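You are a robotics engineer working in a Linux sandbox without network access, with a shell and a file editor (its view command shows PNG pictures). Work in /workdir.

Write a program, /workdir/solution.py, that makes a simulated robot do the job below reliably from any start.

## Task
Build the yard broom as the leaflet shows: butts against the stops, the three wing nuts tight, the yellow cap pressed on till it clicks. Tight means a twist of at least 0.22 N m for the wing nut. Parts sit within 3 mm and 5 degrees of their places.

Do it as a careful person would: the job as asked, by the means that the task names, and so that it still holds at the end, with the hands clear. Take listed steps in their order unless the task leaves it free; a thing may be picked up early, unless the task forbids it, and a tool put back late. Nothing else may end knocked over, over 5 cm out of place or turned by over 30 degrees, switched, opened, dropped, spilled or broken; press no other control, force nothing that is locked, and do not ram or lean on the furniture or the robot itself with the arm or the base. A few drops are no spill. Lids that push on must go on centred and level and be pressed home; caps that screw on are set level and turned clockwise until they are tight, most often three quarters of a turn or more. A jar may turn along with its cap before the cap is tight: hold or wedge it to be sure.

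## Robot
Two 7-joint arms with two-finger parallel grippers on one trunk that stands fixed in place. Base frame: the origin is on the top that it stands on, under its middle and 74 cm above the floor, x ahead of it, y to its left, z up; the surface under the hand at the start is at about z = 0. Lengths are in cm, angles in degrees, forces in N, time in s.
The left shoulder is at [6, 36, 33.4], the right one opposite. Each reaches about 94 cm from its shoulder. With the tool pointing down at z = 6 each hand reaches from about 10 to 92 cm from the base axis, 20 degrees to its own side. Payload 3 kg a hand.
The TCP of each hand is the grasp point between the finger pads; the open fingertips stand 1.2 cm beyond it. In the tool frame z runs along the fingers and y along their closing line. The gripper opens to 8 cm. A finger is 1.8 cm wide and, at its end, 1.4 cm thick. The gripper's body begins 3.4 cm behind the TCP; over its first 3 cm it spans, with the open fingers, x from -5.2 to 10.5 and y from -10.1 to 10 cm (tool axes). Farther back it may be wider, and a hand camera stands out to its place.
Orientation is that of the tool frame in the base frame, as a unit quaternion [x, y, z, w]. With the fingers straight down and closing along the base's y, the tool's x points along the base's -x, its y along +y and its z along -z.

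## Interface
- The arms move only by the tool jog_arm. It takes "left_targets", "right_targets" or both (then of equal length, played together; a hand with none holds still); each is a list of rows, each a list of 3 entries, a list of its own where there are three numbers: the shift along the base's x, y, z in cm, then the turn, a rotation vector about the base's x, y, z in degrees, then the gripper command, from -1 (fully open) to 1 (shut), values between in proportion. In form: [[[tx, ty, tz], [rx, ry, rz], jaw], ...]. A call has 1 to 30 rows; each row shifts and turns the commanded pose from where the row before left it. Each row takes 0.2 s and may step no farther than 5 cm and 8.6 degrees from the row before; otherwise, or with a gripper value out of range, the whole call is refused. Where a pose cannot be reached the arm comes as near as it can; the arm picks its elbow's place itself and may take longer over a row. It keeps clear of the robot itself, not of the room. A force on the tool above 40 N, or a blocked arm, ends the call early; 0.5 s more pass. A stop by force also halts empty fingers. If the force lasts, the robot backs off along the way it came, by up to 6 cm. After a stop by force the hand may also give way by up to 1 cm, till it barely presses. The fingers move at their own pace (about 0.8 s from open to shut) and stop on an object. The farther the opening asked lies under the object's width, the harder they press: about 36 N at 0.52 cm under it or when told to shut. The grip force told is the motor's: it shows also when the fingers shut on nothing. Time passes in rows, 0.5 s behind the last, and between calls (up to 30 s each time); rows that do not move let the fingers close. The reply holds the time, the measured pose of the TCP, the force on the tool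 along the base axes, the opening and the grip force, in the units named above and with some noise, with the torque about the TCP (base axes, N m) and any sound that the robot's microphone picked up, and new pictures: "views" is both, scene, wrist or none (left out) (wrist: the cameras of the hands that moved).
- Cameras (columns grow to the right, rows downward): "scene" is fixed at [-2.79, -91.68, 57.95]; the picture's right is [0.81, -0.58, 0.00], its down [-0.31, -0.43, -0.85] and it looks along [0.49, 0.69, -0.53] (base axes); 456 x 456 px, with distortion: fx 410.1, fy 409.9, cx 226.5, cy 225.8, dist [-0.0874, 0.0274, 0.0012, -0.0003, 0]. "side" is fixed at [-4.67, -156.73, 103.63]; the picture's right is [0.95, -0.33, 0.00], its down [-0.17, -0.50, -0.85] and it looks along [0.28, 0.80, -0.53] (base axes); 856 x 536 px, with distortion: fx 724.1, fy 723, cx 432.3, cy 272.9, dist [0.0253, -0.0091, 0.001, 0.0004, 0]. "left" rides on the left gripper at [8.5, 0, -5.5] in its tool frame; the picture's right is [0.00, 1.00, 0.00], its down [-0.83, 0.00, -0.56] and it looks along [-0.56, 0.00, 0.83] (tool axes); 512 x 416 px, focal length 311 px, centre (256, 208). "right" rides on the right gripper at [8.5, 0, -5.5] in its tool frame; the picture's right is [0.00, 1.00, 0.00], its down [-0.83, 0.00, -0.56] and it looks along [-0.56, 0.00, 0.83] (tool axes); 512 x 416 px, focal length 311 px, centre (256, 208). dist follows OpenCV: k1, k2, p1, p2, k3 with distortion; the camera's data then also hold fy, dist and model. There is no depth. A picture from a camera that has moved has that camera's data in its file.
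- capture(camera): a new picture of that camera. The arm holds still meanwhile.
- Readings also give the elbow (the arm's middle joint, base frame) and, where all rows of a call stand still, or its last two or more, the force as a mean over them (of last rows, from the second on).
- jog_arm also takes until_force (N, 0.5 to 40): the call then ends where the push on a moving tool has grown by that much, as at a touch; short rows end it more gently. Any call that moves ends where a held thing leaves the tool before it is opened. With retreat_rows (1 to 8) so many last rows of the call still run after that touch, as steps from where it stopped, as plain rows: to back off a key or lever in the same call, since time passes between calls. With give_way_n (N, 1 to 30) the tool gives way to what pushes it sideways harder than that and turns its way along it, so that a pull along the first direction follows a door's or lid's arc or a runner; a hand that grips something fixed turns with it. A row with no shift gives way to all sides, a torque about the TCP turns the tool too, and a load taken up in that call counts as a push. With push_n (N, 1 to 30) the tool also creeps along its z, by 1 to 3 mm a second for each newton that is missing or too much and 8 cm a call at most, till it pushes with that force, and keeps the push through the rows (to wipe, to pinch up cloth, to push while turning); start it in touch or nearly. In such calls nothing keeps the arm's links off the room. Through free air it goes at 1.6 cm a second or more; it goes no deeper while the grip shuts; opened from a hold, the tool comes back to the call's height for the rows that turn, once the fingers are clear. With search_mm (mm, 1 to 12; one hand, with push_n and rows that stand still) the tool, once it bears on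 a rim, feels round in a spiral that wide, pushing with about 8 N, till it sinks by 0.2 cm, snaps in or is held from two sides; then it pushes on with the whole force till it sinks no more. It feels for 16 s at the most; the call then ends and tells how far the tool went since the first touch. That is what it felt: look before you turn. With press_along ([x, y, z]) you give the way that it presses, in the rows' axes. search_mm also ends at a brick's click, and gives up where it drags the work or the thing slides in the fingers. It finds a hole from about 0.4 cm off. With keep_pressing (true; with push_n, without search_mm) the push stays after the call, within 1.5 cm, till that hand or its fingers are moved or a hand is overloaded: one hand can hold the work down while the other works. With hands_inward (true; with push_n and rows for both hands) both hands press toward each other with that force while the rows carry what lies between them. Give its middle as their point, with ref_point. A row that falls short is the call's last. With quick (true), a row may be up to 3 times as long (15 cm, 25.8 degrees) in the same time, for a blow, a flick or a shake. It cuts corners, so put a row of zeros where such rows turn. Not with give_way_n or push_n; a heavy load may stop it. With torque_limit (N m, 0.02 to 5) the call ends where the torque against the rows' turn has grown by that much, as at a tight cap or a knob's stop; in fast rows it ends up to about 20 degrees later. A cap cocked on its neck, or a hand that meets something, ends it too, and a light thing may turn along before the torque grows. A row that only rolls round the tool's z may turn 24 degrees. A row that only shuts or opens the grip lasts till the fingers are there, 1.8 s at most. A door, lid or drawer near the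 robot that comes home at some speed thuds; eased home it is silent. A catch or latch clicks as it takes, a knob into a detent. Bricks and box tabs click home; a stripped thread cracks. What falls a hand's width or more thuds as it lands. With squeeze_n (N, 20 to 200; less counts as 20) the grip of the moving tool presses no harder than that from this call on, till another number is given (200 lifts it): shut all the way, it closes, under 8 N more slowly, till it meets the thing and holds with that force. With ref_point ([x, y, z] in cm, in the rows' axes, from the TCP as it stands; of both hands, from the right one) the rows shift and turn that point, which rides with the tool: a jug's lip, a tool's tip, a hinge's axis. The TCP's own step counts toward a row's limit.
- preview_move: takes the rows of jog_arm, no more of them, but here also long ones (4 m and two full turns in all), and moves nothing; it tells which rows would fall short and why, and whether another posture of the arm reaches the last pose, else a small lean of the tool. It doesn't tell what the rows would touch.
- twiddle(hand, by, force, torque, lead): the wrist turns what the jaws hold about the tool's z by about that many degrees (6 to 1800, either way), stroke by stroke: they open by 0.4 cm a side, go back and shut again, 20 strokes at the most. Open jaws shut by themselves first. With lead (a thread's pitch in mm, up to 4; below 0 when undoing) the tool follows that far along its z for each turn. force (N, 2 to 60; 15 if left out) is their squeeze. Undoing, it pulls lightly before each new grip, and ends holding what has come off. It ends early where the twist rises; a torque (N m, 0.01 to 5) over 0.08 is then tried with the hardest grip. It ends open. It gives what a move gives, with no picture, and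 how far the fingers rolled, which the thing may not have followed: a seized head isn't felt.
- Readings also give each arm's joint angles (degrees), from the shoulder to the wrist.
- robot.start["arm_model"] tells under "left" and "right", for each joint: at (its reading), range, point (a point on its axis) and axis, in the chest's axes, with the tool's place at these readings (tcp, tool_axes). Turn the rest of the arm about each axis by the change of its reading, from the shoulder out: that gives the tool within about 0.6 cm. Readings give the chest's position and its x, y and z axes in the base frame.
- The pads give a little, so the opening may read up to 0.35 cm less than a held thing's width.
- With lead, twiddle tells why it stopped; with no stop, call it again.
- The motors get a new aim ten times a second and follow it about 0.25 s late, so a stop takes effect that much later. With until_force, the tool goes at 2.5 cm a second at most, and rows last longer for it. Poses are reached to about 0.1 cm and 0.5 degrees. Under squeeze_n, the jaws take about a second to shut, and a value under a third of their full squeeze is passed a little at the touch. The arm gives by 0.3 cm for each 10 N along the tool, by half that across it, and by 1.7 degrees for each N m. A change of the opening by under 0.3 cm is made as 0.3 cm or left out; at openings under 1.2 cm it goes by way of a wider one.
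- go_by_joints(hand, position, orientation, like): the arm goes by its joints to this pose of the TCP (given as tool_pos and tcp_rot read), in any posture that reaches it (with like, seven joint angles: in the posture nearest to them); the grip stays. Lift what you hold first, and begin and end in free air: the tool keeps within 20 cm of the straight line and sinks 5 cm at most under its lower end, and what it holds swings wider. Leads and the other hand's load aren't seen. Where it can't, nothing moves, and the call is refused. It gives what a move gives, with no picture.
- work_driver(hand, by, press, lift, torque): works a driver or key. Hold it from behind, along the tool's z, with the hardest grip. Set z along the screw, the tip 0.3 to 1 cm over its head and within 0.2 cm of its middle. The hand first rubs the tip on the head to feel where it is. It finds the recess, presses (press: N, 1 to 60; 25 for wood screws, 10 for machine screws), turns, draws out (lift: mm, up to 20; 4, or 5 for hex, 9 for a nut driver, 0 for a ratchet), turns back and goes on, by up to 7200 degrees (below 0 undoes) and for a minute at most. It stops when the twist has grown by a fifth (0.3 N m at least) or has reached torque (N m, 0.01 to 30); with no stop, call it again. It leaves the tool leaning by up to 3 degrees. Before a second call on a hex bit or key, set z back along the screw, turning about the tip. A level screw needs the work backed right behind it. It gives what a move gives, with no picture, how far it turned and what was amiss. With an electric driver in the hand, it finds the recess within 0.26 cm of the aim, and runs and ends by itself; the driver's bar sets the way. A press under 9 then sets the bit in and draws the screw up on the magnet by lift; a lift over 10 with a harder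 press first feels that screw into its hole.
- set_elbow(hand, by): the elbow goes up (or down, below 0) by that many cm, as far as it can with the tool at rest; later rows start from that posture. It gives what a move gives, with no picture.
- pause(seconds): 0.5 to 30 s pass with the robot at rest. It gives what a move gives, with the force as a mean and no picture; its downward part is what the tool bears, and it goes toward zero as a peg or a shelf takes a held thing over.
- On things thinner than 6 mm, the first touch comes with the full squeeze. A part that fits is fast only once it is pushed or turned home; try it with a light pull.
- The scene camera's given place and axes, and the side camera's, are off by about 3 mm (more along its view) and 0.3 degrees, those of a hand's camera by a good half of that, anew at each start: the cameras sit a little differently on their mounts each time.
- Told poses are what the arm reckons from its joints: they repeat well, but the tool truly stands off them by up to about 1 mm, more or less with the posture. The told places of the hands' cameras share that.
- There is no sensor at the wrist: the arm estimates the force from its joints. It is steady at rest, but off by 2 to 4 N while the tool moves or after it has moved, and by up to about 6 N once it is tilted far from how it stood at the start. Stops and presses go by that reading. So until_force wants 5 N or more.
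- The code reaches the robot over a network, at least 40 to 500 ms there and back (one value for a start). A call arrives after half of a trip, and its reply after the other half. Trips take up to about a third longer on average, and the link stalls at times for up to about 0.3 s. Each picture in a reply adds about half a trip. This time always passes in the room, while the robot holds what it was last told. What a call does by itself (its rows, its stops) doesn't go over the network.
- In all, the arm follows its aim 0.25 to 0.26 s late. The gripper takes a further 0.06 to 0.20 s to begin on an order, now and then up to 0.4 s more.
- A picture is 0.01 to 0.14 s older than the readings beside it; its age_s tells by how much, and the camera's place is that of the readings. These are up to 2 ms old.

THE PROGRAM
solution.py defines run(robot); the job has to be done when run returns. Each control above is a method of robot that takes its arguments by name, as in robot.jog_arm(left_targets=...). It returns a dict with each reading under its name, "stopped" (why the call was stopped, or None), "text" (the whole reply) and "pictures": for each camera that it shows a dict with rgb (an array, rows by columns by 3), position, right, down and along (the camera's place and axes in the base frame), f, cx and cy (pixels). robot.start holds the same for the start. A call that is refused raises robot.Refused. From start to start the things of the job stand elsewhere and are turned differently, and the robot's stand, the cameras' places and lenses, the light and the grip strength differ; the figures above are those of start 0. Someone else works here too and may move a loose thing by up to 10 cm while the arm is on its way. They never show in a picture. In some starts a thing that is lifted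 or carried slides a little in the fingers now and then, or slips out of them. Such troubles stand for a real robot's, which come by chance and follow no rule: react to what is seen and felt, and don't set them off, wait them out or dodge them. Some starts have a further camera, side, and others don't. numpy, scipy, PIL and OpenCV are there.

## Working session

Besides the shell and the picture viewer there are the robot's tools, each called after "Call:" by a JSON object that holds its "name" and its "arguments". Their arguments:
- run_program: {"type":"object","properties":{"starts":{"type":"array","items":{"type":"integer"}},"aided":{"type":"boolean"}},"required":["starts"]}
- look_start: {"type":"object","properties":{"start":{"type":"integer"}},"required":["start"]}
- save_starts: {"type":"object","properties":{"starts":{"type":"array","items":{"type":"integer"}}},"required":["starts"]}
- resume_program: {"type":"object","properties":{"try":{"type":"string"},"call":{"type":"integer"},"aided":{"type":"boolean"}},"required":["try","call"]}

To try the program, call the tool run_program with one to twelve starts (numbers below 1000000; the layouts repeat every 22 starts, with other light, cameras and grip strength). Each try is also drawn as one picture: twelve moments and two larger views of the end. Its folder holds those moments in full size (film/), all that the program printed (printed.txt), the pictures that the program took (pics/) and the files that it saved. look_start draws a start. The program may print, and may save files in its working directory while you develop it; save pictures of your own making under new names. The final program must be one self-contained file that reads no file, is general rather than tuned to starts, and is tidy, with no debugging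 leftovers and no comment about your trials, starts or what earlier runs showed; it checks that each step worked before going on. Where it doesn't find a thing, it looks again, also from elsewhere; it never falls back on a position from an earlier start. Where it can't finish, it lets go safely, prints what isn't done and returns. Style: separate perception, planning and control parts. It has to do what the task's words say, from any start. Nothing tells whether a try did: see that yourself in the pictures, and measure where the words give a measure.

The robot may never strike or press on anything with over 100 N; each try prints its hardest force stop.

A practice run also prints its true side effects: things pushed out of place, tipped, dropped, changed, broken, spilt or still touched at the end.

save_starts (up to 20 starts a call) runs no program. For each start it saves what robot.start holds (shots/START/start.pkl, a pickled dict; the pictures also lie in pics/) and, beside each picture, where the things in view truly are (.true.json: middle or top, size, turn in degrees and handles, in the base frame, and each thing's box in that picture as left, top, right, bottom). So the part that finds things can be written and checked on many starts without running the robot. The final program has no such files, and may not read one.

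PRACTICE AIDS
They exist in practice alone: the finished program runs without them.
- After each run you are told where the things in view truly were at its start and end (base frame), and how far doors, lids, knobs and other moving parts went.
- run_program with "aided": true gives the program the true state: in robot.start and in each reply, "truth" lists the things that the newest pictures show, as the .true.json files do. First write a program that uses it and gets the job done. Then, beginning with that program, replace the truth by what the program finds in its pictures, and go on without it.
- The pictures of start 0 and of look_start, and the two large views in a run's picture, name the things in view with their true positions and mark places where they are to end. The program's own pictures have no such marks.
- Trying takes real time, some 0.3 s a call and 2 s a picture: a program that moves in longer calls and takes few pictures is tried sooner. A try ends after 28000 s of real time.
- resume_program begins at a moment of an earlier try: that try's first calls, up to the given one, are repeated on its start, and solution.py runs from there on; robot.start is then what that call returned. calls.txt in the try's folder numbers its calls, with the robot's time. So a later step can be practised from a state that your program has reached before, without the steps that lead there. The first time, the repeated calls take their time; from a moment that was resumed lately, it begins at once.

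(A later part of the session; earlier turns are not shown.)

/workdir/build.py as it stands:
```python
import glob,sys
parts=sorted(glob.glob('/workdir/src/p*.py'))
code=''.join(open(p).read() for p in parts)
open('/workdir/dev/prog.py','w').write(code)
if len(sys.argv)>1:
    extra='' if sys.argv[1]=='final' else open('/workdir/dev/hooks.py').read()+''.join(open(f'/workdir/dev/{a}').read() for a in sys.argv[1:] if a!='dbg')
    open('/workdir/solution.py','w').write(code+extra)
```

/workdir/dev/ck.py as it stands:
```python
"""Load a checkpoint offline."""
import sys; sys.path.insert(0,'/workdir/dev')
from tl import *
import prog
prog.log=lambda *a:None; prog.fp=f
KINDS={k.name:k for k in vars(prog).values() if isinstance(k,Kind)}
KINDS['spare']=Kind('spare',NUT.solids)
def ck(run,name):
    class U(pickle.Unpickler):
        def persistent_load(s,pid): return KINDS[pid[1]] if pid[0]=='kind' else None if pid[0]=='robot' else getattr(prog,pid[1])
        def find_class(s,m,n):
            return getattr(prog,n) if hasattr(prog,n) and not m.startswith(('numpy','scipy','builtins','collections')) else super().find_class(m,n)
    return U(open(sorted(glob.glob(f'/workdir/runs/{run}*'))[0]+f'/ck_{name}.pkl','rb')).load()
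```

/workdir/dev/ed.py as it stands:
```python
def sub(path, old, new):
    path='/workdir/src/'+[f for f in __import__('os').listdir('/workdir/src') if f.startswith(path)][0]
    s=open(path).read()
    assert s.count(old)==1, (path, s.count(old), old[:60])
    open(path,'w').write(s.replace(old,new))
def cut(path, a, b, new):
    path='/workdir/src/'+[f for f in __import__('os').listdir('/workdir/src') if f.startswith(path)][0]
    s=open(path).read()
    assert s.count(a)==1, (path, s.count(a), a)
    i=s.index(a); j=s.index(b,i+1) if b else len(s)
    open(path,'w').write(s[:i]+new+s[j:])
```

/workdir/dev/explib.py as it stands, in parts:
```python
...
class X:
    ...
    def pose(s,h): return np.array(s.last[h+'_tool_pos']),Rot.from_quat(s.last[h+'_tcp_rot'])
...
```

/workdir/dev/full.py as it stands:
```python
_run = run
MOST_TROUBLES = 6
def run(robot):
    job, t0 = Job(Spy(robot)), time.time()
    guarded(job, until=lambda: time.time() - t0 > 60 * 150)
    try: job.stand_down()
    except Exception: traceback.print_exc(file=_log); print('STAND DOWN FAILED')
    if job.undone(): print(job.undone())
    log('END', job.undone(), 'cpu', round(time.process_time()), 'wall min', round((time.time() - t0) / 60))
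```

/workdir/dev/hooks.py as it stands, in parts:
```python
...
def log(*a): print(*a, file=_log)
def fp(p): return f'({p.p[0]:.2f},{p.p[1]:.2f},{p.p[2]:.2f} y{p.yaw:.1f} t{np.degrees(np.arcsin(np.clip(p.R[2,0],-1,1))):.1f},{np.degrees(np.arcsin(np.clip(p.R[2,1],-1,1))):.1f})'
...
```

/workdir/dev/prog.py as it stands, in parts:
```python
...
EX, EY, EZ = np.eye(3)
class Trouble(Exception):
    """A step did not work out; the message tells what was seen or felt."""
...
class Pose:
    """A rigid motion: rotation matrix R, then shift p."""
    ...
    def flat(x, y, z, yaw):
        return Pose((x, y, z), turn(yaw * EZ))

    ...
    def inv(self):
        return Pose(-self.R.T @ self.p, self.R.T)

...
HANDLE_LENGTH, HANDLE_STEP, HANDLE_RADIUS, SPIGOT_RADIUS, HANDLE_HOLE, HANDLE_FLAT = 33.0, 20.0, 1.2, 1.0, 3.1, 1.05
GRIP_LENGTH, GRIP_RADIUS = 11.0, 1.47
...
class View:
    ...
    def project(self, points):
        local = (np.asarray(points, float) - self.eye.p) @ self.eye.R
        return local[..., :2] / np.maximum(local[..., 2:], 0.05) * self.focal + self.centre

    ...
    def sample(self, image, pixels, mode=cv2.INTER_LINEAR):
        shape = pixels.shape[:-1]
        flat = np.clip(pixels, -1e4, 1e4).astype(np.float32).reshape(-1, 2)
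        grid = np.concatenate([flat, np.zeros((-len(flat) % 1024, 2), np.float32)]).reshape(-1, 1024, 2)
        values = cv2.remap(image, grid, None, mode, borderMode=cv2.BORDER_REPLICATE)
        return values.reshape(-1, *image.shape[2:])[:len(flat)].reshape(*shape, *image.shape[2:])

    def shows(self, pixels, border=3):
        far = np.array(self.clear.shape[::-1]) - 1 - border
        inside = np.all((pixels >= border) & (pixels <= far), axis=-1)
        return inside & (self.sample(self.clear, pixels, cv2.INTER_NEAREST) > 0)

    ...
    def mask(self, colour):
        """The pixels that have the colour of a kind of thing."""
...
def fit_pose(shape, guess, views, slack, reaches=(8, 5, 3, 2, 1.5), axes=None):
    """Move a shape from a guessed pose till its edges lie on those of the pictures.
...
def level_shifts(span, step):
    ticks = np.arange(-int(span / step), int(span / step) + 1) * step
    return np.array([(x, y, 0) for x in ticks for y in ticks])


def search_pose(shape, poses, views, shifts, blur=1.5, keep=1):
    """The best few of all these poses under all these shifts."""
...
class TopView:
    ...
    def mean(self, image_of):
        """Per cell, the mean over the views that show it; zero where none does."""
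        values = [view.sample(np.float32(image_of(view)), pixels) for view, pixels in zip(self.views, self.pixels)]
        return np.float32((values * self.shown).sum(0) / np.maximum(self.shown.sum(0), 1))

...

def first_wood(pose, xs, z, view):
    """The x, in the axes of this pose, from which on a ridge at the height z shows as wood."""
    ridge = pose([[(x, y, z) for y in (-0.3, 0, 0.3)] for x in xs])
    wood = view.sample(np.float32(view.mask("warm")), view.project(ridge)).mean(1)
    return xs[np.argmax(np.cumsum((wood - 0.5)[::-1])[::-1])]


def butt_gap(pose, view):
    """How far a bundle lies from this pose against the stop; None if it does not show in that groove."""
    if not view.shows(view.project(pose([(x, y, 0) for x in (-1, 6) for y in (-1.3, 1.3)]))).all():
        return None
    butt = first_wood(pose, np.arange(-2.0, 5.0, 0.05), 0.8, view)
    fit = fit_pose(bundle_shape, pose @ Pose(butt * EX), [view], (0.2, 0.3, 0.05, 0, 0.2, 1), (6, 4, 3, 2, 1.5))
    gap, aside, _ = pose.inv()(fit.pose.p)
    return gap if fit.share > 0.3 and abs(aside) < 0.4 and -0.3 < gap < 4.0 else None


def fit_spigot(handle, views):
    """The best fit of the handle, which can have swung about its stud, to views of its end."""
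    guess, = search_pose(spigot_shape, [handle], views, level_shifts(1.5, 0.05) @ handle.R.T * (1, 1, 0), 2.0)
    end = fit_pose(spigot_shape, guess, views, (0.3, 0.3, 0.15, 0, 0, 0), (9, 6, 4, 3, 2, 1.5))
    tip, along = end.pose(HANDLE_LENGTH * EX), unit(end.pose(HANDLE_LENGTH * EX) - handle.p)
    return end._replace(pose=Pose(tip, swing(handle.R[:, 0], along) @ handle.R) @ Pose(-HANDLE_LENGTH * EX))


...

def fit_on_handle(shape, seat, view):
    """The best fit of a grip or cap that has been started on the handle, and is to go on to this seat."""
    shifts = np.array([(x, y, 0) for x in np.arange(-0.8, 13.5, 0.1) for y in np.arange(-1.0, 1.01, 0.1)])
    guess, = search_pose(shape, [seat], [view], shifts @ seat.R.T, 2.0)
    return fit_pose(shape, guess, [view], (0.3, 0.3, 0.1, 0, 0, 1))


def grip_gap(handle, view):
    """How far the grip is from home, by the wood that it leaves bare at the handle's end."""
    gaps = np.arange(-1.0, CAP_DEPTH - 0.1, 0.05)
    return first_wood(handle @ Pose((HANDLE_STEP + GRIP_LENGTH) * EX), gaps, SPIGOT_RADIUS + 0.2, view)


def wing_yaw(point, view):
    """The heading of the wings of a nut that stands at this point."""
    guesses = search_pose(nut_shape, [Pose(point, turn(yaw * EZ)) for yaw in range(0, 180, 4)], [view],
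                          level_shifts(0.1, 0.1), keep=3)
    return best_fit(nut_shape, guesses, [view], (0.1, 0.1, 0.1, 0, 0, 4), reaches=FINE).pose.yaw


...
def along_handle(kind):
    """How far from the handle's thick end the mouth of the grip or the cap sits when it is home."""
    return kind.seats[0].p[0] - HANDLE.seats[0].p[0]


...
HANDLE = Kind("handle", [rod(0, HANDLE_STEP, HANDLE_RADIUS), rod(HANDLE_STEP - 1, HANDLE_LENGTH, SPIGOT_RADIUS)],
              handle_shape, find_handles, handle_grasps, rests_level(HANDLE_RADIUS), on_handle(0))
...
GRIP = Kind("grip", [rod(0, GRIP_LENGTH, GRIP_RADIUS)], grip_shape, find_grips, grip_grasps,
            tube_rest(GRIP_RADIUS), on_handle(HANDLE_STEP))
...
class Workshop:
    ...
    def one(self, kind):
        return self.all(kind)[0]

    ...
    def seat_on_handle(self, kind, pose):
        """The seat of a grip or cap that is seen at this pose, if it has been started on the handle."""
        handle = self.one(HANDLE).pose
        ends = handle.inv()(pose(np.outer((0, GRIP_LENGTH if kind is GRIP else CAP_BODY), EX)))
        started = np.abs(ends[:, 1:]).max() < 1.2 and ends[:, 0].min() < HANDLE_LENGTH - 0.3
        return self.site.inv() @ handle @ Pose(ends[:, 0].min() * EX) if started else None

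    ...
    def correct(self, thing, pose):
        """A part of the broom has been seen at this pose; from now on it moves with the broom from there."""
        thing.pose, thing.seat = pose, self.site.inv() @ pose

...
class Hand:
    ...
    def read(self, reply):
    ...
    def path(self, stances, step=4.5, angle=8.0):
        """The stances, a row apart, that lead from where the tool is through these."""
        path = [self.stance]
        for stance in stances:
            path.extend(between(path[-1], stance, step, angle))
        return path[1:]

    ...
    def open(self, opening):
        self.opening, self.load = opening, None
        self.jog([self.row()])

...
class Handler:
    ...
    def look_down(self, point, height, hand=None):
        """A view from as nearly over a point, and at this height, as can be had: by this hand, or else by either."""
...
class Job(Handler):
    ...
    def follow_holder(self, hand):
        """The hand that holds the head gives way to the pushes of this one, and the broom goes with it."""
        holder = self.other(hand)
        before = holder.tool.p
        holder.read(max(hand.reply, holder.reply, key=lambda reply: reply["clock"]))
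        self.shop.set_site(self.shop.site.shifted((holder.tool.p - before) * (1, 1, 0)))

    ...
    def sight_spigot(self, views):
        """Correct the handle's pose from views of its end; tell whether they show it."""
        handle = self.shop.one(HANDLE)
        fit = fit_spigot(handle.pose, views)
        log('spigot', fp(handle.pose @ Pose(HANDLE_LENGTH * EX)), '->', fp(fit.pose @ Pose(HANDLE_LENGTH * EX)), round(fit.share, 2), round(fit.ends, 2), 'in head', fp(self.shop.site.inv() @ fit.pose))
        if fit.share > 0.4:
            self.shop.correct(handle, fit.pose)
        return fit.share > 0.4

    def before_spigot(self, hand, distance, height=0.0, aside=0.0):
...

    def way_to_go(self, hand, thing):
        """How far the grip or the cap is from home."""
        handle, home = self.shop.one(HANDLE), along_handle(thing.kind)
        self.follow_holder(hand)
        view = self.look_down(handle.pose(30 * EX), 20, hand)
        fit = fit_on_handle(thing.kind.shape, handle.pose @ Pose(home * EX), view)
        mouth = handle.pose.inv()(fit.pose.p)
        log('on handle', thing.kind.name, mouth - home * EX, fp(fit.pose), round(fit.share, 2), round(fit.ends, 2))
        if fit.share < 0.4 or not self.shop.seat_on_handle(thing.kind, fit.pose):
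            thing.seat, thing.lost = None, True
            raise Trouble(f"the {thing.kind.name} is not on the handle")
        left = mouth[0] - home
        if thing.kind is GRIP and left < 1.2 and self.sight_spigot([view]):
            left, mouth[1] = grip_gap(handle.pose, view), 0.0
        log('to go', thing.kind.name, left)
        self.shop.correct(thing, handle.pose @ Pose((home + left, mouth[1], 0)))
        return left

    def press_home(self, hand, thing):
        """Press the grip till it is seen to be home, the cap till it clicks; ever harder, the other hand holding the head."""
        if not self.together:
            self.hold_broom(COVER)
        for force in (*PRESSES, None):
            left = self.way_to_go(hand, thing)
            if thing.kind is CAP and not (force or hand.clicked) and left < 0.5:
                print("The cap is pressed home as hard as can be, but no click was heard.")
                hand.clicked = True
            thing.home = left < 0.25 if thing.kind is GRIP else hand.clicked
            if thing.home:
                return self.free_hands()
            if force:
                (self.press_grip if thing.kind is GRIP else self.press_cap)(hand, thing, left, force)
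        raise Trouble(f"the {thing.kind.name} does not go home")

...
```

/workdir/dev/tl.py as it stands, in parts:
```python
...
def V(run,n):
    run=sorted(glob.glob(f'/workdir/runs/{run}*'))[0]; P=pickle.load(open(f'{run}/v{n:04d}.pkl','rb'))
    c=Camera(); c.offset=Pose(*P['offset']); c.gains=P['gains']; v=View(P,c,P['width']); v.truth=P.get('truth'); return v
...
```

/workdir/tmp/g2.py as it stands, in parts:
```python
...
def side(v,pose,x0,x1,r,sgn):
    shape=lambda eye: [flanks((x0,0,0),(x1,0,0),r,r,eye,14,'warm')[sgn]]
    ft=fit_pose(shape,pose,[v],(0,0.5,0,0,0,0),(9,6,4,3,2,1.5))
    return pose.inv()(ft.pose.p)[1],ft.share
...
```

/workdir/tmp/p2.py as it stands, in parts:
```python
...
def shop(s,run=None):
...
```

View /workdir/tmp/m.png

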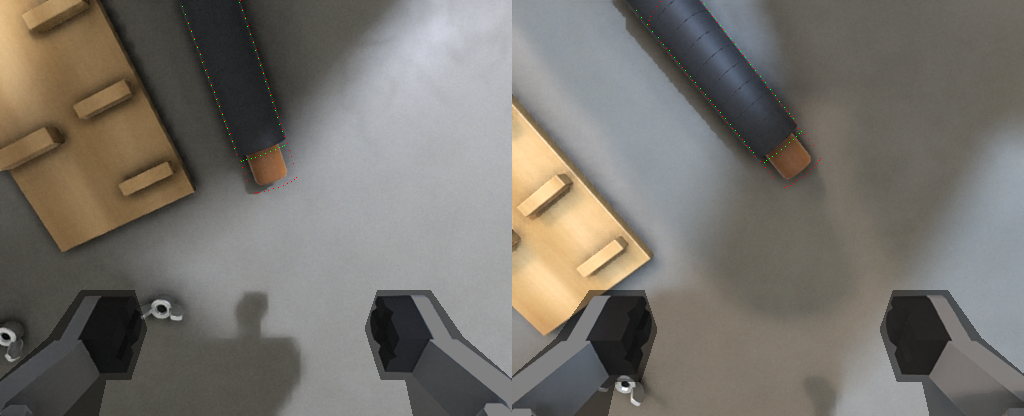

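```bash
cd /workdir && python3 - <<'EOF'
import sys; sys.path.insert(0,'dev')
from ed import *
cut('p30','def first_wood','def butt_gap','''def wood_along(pose, xs, z, view):
    """Whether a ridge at the height z, in the axes of this pose, shows as wood at these x: from -0.5 to 0.5."""
    pixels = view.project(pose([[(x, y, z) for y in (-0.3, 0, 0.3)] for x in xs]))
    return np.mean((view.sample(np.float32(view.mask("warm")), pixels) - 0.5) * view.shows(pixels), axis=1)


''')
sub('p30','''    butt = first_wood(pose, np.arange(-2.0, 5.0, 0.05), 0.8, view)
''','''    xs = np.arange(-2.0, 5.0, 0.05)
    butt = xs[np.argmin(np.cumsum(wood_along(pose, xs, 0.8, view)))]
''')
cut('p30','def grip_gap','def wing_yaw','''def grip_gap(handle, view):
    """How far the grip is from home, by the wood that it leaves bare on either side."""
    xs, gaps = np.arange(HANDLE_STEP - 3.0, HANDLE_LENGTH - 0.1, 0.05), np.arange(-1.0, 14.0, 0.05)
    covered = np.abs(xs - HANDLE_STEP - GRIP_LENGTH / 2 - gaps[:, None]) < GRIP_LENGTH / 2
    misfits = covered @ wood_along(handle, xs, SPIGOT_RADIUS + 0.2, view)
    return gaps[misfits < misfits.min() + 0.6].mean()


''')
cut('p70','    def way_to_go','    def press_home','''    def way_to_go(self, hand, thing):
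        """How far the grip or the cap is from home."""
        handle, home = self.shop.one(HANDLE), along_handle(thing.kind)
        self.follow_holder(hand)
        view = self.look_down(handle.pose((home + 5 * (thing.kind is GRIP)) * EX), 25 if thing.kind is GRIP else 20, hand)
        fit = fit_on_handle(thing.kind.shape, handle.pose @ Pose(home * EX), view)
        mouth = handle.pose.inv()(fit.pose.p) if fit.share > 0.35 else (HANDLE_LENGTH + 1) * EX
        log('on handle', thing.kind.name, mouth - home * EX, fp(fit.pose), round(fit.share, 2), round(fit.ends, 2))
        if thing.kind is GRIP:
            mouth[0] = home + grip_gap(handle.pose @ Pose(mouth[1] * EY), view)
            if mouth[0] < home + 1.2 and self.sight_spigot([view]):
                mouth = (home + grip_gap(handle.pose, view)) * EX
        log('to go', thing.kind.name, mouth[0] - home)
        if not self.shop.seat_on_handle(thing.kind, handle.pose @ Pose(mouth)):
            thing.seat, thing.lost = None, True
            raise Trouble(f"the {thing.kind.name} is not on the handle")
        self.shop.correct(thing, handle.pose @ Pose(mouth))
        return mouth[0] - home

''')
EOF
grep -n "first_wood" src/*.py; python3 build.py full.py && cat > tmp/t7.py <<'EOF'
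import sys; sys.path.insert(0,'/workdir/dev')
from ck import *
import re
for s0 in (58,59,60,61,62,63,64,65,70,74):
    run=f'043_start{s0}'
    txt=open(glob.glob(f'/workdir/runs/{run}*')[0]+'/log.txt').read().split('\n')
    seen=0
    for i,l in enumerate(txt):
        if l.startswith('to go grip') and seen<2:
            seen+=1
            n=[int(m.group(1)) for x in txt[i-6:i] for m in [re.match(r'  #(\d+) ',x)] if m][-1]
            sp=[x for x in txt[i-3:i] if x.startswith('spigot')][-1]
            x,y,z,yaw=map(float,re.match(r'spigot \(([-\d.]+),([-\d.]+),([-\d.]+) y([-\d.]+)',sp).groups())
            h=Pose.flat(x,y,z,yaw)@Pose(-33*EX)
            v=V(run,n); fit=fit_on_handle(GRIP.shape,h@Pose(20*EX),v); m=h.inv()(fit.pose.p)
            g=grip_gap(h@Pose(m[1]*(fit.share>.35)*EY),v); fs=fit_spigot(h,[v])
            print(run,n,l[:17],m-20*EX,round(fit.share,2),'gap',round(g,2),'spigot',round(fs.share,2),round(grip_gap(fs.pose,v),2))
EOF
python3 tmp/t7.py
```

```text
043_start58 605 to go grip 2.0518 [12.74   0.922  0.003] 0.81 gap -0.45 spigot 0.86 13.4
043_start58 633 to go grip 1.9860 [13.009  0.96  -0.027] 0.84 gap -0.92 spigot 0.88 13.4
043_start59 932 to go grip 0.1000 [ 0.14  -0.188 -0.053] 0.85 gap 0.0 spigot 0.86 0.05
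043_start60 693 to go grip 0.0500 [ 2.208  0.013 -0.007] 0.45 gap -0.05 spigot 0.98 0.03
043_start61 594 to go grip 8.8817 [-0.024 -0.805 -0.003] 0.47 gap 1.59 spigot 0.81 0.0
043_start62 794 to go grip 2.0365 [13.027  0.274  0.011] 0.73 gap 13.4 spigot 0.98 13.4
043_start62 822 to go grip 2.0445 [13.332  0.069  0.005] 0.73 gap 13.4 spigot 0.95 13.4
043_start63 675 to go grip 0.0500 [ 2.079 -0.005 -0.028] 0.72 gap -0.05 spigot 0.93 0.0
043_start64 695 to go grip 0.0500 [ 1.84   0.114 -0.002] 0.31 gap -0.1 spigot 1.0 0.03
043_start65 665 to go grip 0.2000 [ 0.652 -0.805 -0.003] 0.41 gap 1.53 spigot 0.76 0.18
043_start70 671 to go grip 1.9877 [-0.5   -0.611 -0.002] 0.4 gap 13.4 spigot 0.95 13.4
043_start70 699 to go grip 1.9859 [-0.8   -0.335 -0.003] 0.43 gap 13.38 spigot 0.95 13.4
043_start74 693 to go grip 1.9712 [ 1.903 -0.622  0.005] 0.55 gap 13.4 spigot 0.79 13.4
043_start74 720 to go grip 1.9766 [ 2.114 -0.282  0.008] 0.48 gap 13.4 spigot 0.98 13.4
```

```bash
cd /workdir && python3 - <<'EOF'
import sys; sys.path.insert(0,'dev')
from ed import *
cut('p70','    def way_to_go','    def press_home','''    def way_to_go(self, hand, thing):
        """How far the grip or the cap is from home."""
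        handle, home = self.shop.one(HANDLE), along_handle(thing.kind)
        self.follow_holder(hand)
        if thing.kind is GRIP:
            view = self.look_down(handle.pose(28 * EX), 22, hand)
            self.sight_spigot([view])
            mouth = (home + grip_gap(handle.pose, view)) * EX
        else:
            fit = fit_cap(handle.pose, self.look_down(handle.pose(31 * EX), 20, hand))
            log('on handle', fp(fit.pose), round(fit.share, 2), round(fit.ends, 2))
            mouth = handle.pose.inv()(fit.pose.p) if fit.share > 0.4 else (HANDLE_LENGTH + 1) * EX
        log('to go', thing.kind.name, mouth - home * EX)
        if not self.shop.seat_on_handle(thing.kind, handle.pose @ Pose(mouth)):
            thing.seat, thing.lost = None, True
            raise Trouble(f"the {thing.kind.name} is not on the handle")
        self.shop.correct(thing, handle.pose @ Pose(mouth))
        return mouth[0] - home

''')
cut('p30','def fit_on_handle','def grip_gap','''def fit_cap(handle, view):
    """The best fit of a cap that has been started on the handle."""
    seat = handle @ Pose((HANDLE_LENGTH - 1.0) * EX)
    guess, = search_pose(cap_shape, [seat], [view], level_shifts(1.8, 0.1), 2.0)
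    return fit_pose(cap_shape, guess, [view], (0.3, 0.3, 0.1, 0, 0, 1))


''')
sub('p70','''        if fit.share > 0.4:
            self.shop.correct(handle, fit.pose)
        return fit.share > 0.4
''','''        if fit.share > 0.47:
            self.shop.correct(handle, fit.pose)
        return fit.share > 0.47
''')
EOF
python3 build.py full.py && python3 - <<'EOF'
import sys; sys.path.insert(0,'/workdir/dev')
from ck import *
import re
# single close views of the spigot, with the new shape
for s0 in (58,59,60,61,62,63,64,65,70,74):
    run=f'043_start{s0}'
    txt=open(glob.glob(f'/workdir/runs/{run}*')[0]+'/log.txt').read().split('\n'); out=[]
    for i,l in enumerate(txt):
        if l.startswith('spigot') and not txt[i+1].startswith(('to go','on handle')):
            n=[int(m.group(1)) for x in txt[i-6:i] for m in [re.match(r'  #(\d+) ',x)] if m][-1]
            x,y,z,yaw=map(float,re.match(r'spigot \(([-\d.]+),([-\d.]+),([-\d.]+) y([-\d.]+)',l).groups())
            h=Pose.flat(x,y,z,yaw)@Pose(-33*EX); fs=fit_spigot(h,[V(run,n)])
            out.append(f'{fs.share:.2f}/{fs.pose(33*EX)[2]:.2f}')
    print(s0,' '.join(out[:14]))
EOF
```

```text
58 0.88/1.57
59 0.87/1.56 0.76/1.59 0.90/1.55
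60 0.94/1.55 0.98/1.52
61 0.67/1.61 0.79/1.65 0.81/1.65 0.67/1.63
62 0.78/1.59
63 0.77/1.57 0.67/1.56 1.00/1.49
64 0.88/1.53
65 0.82/1.53 0.90/1.52
70 0.81/1.57
74 0.69/1.56 0.65/1.66
```

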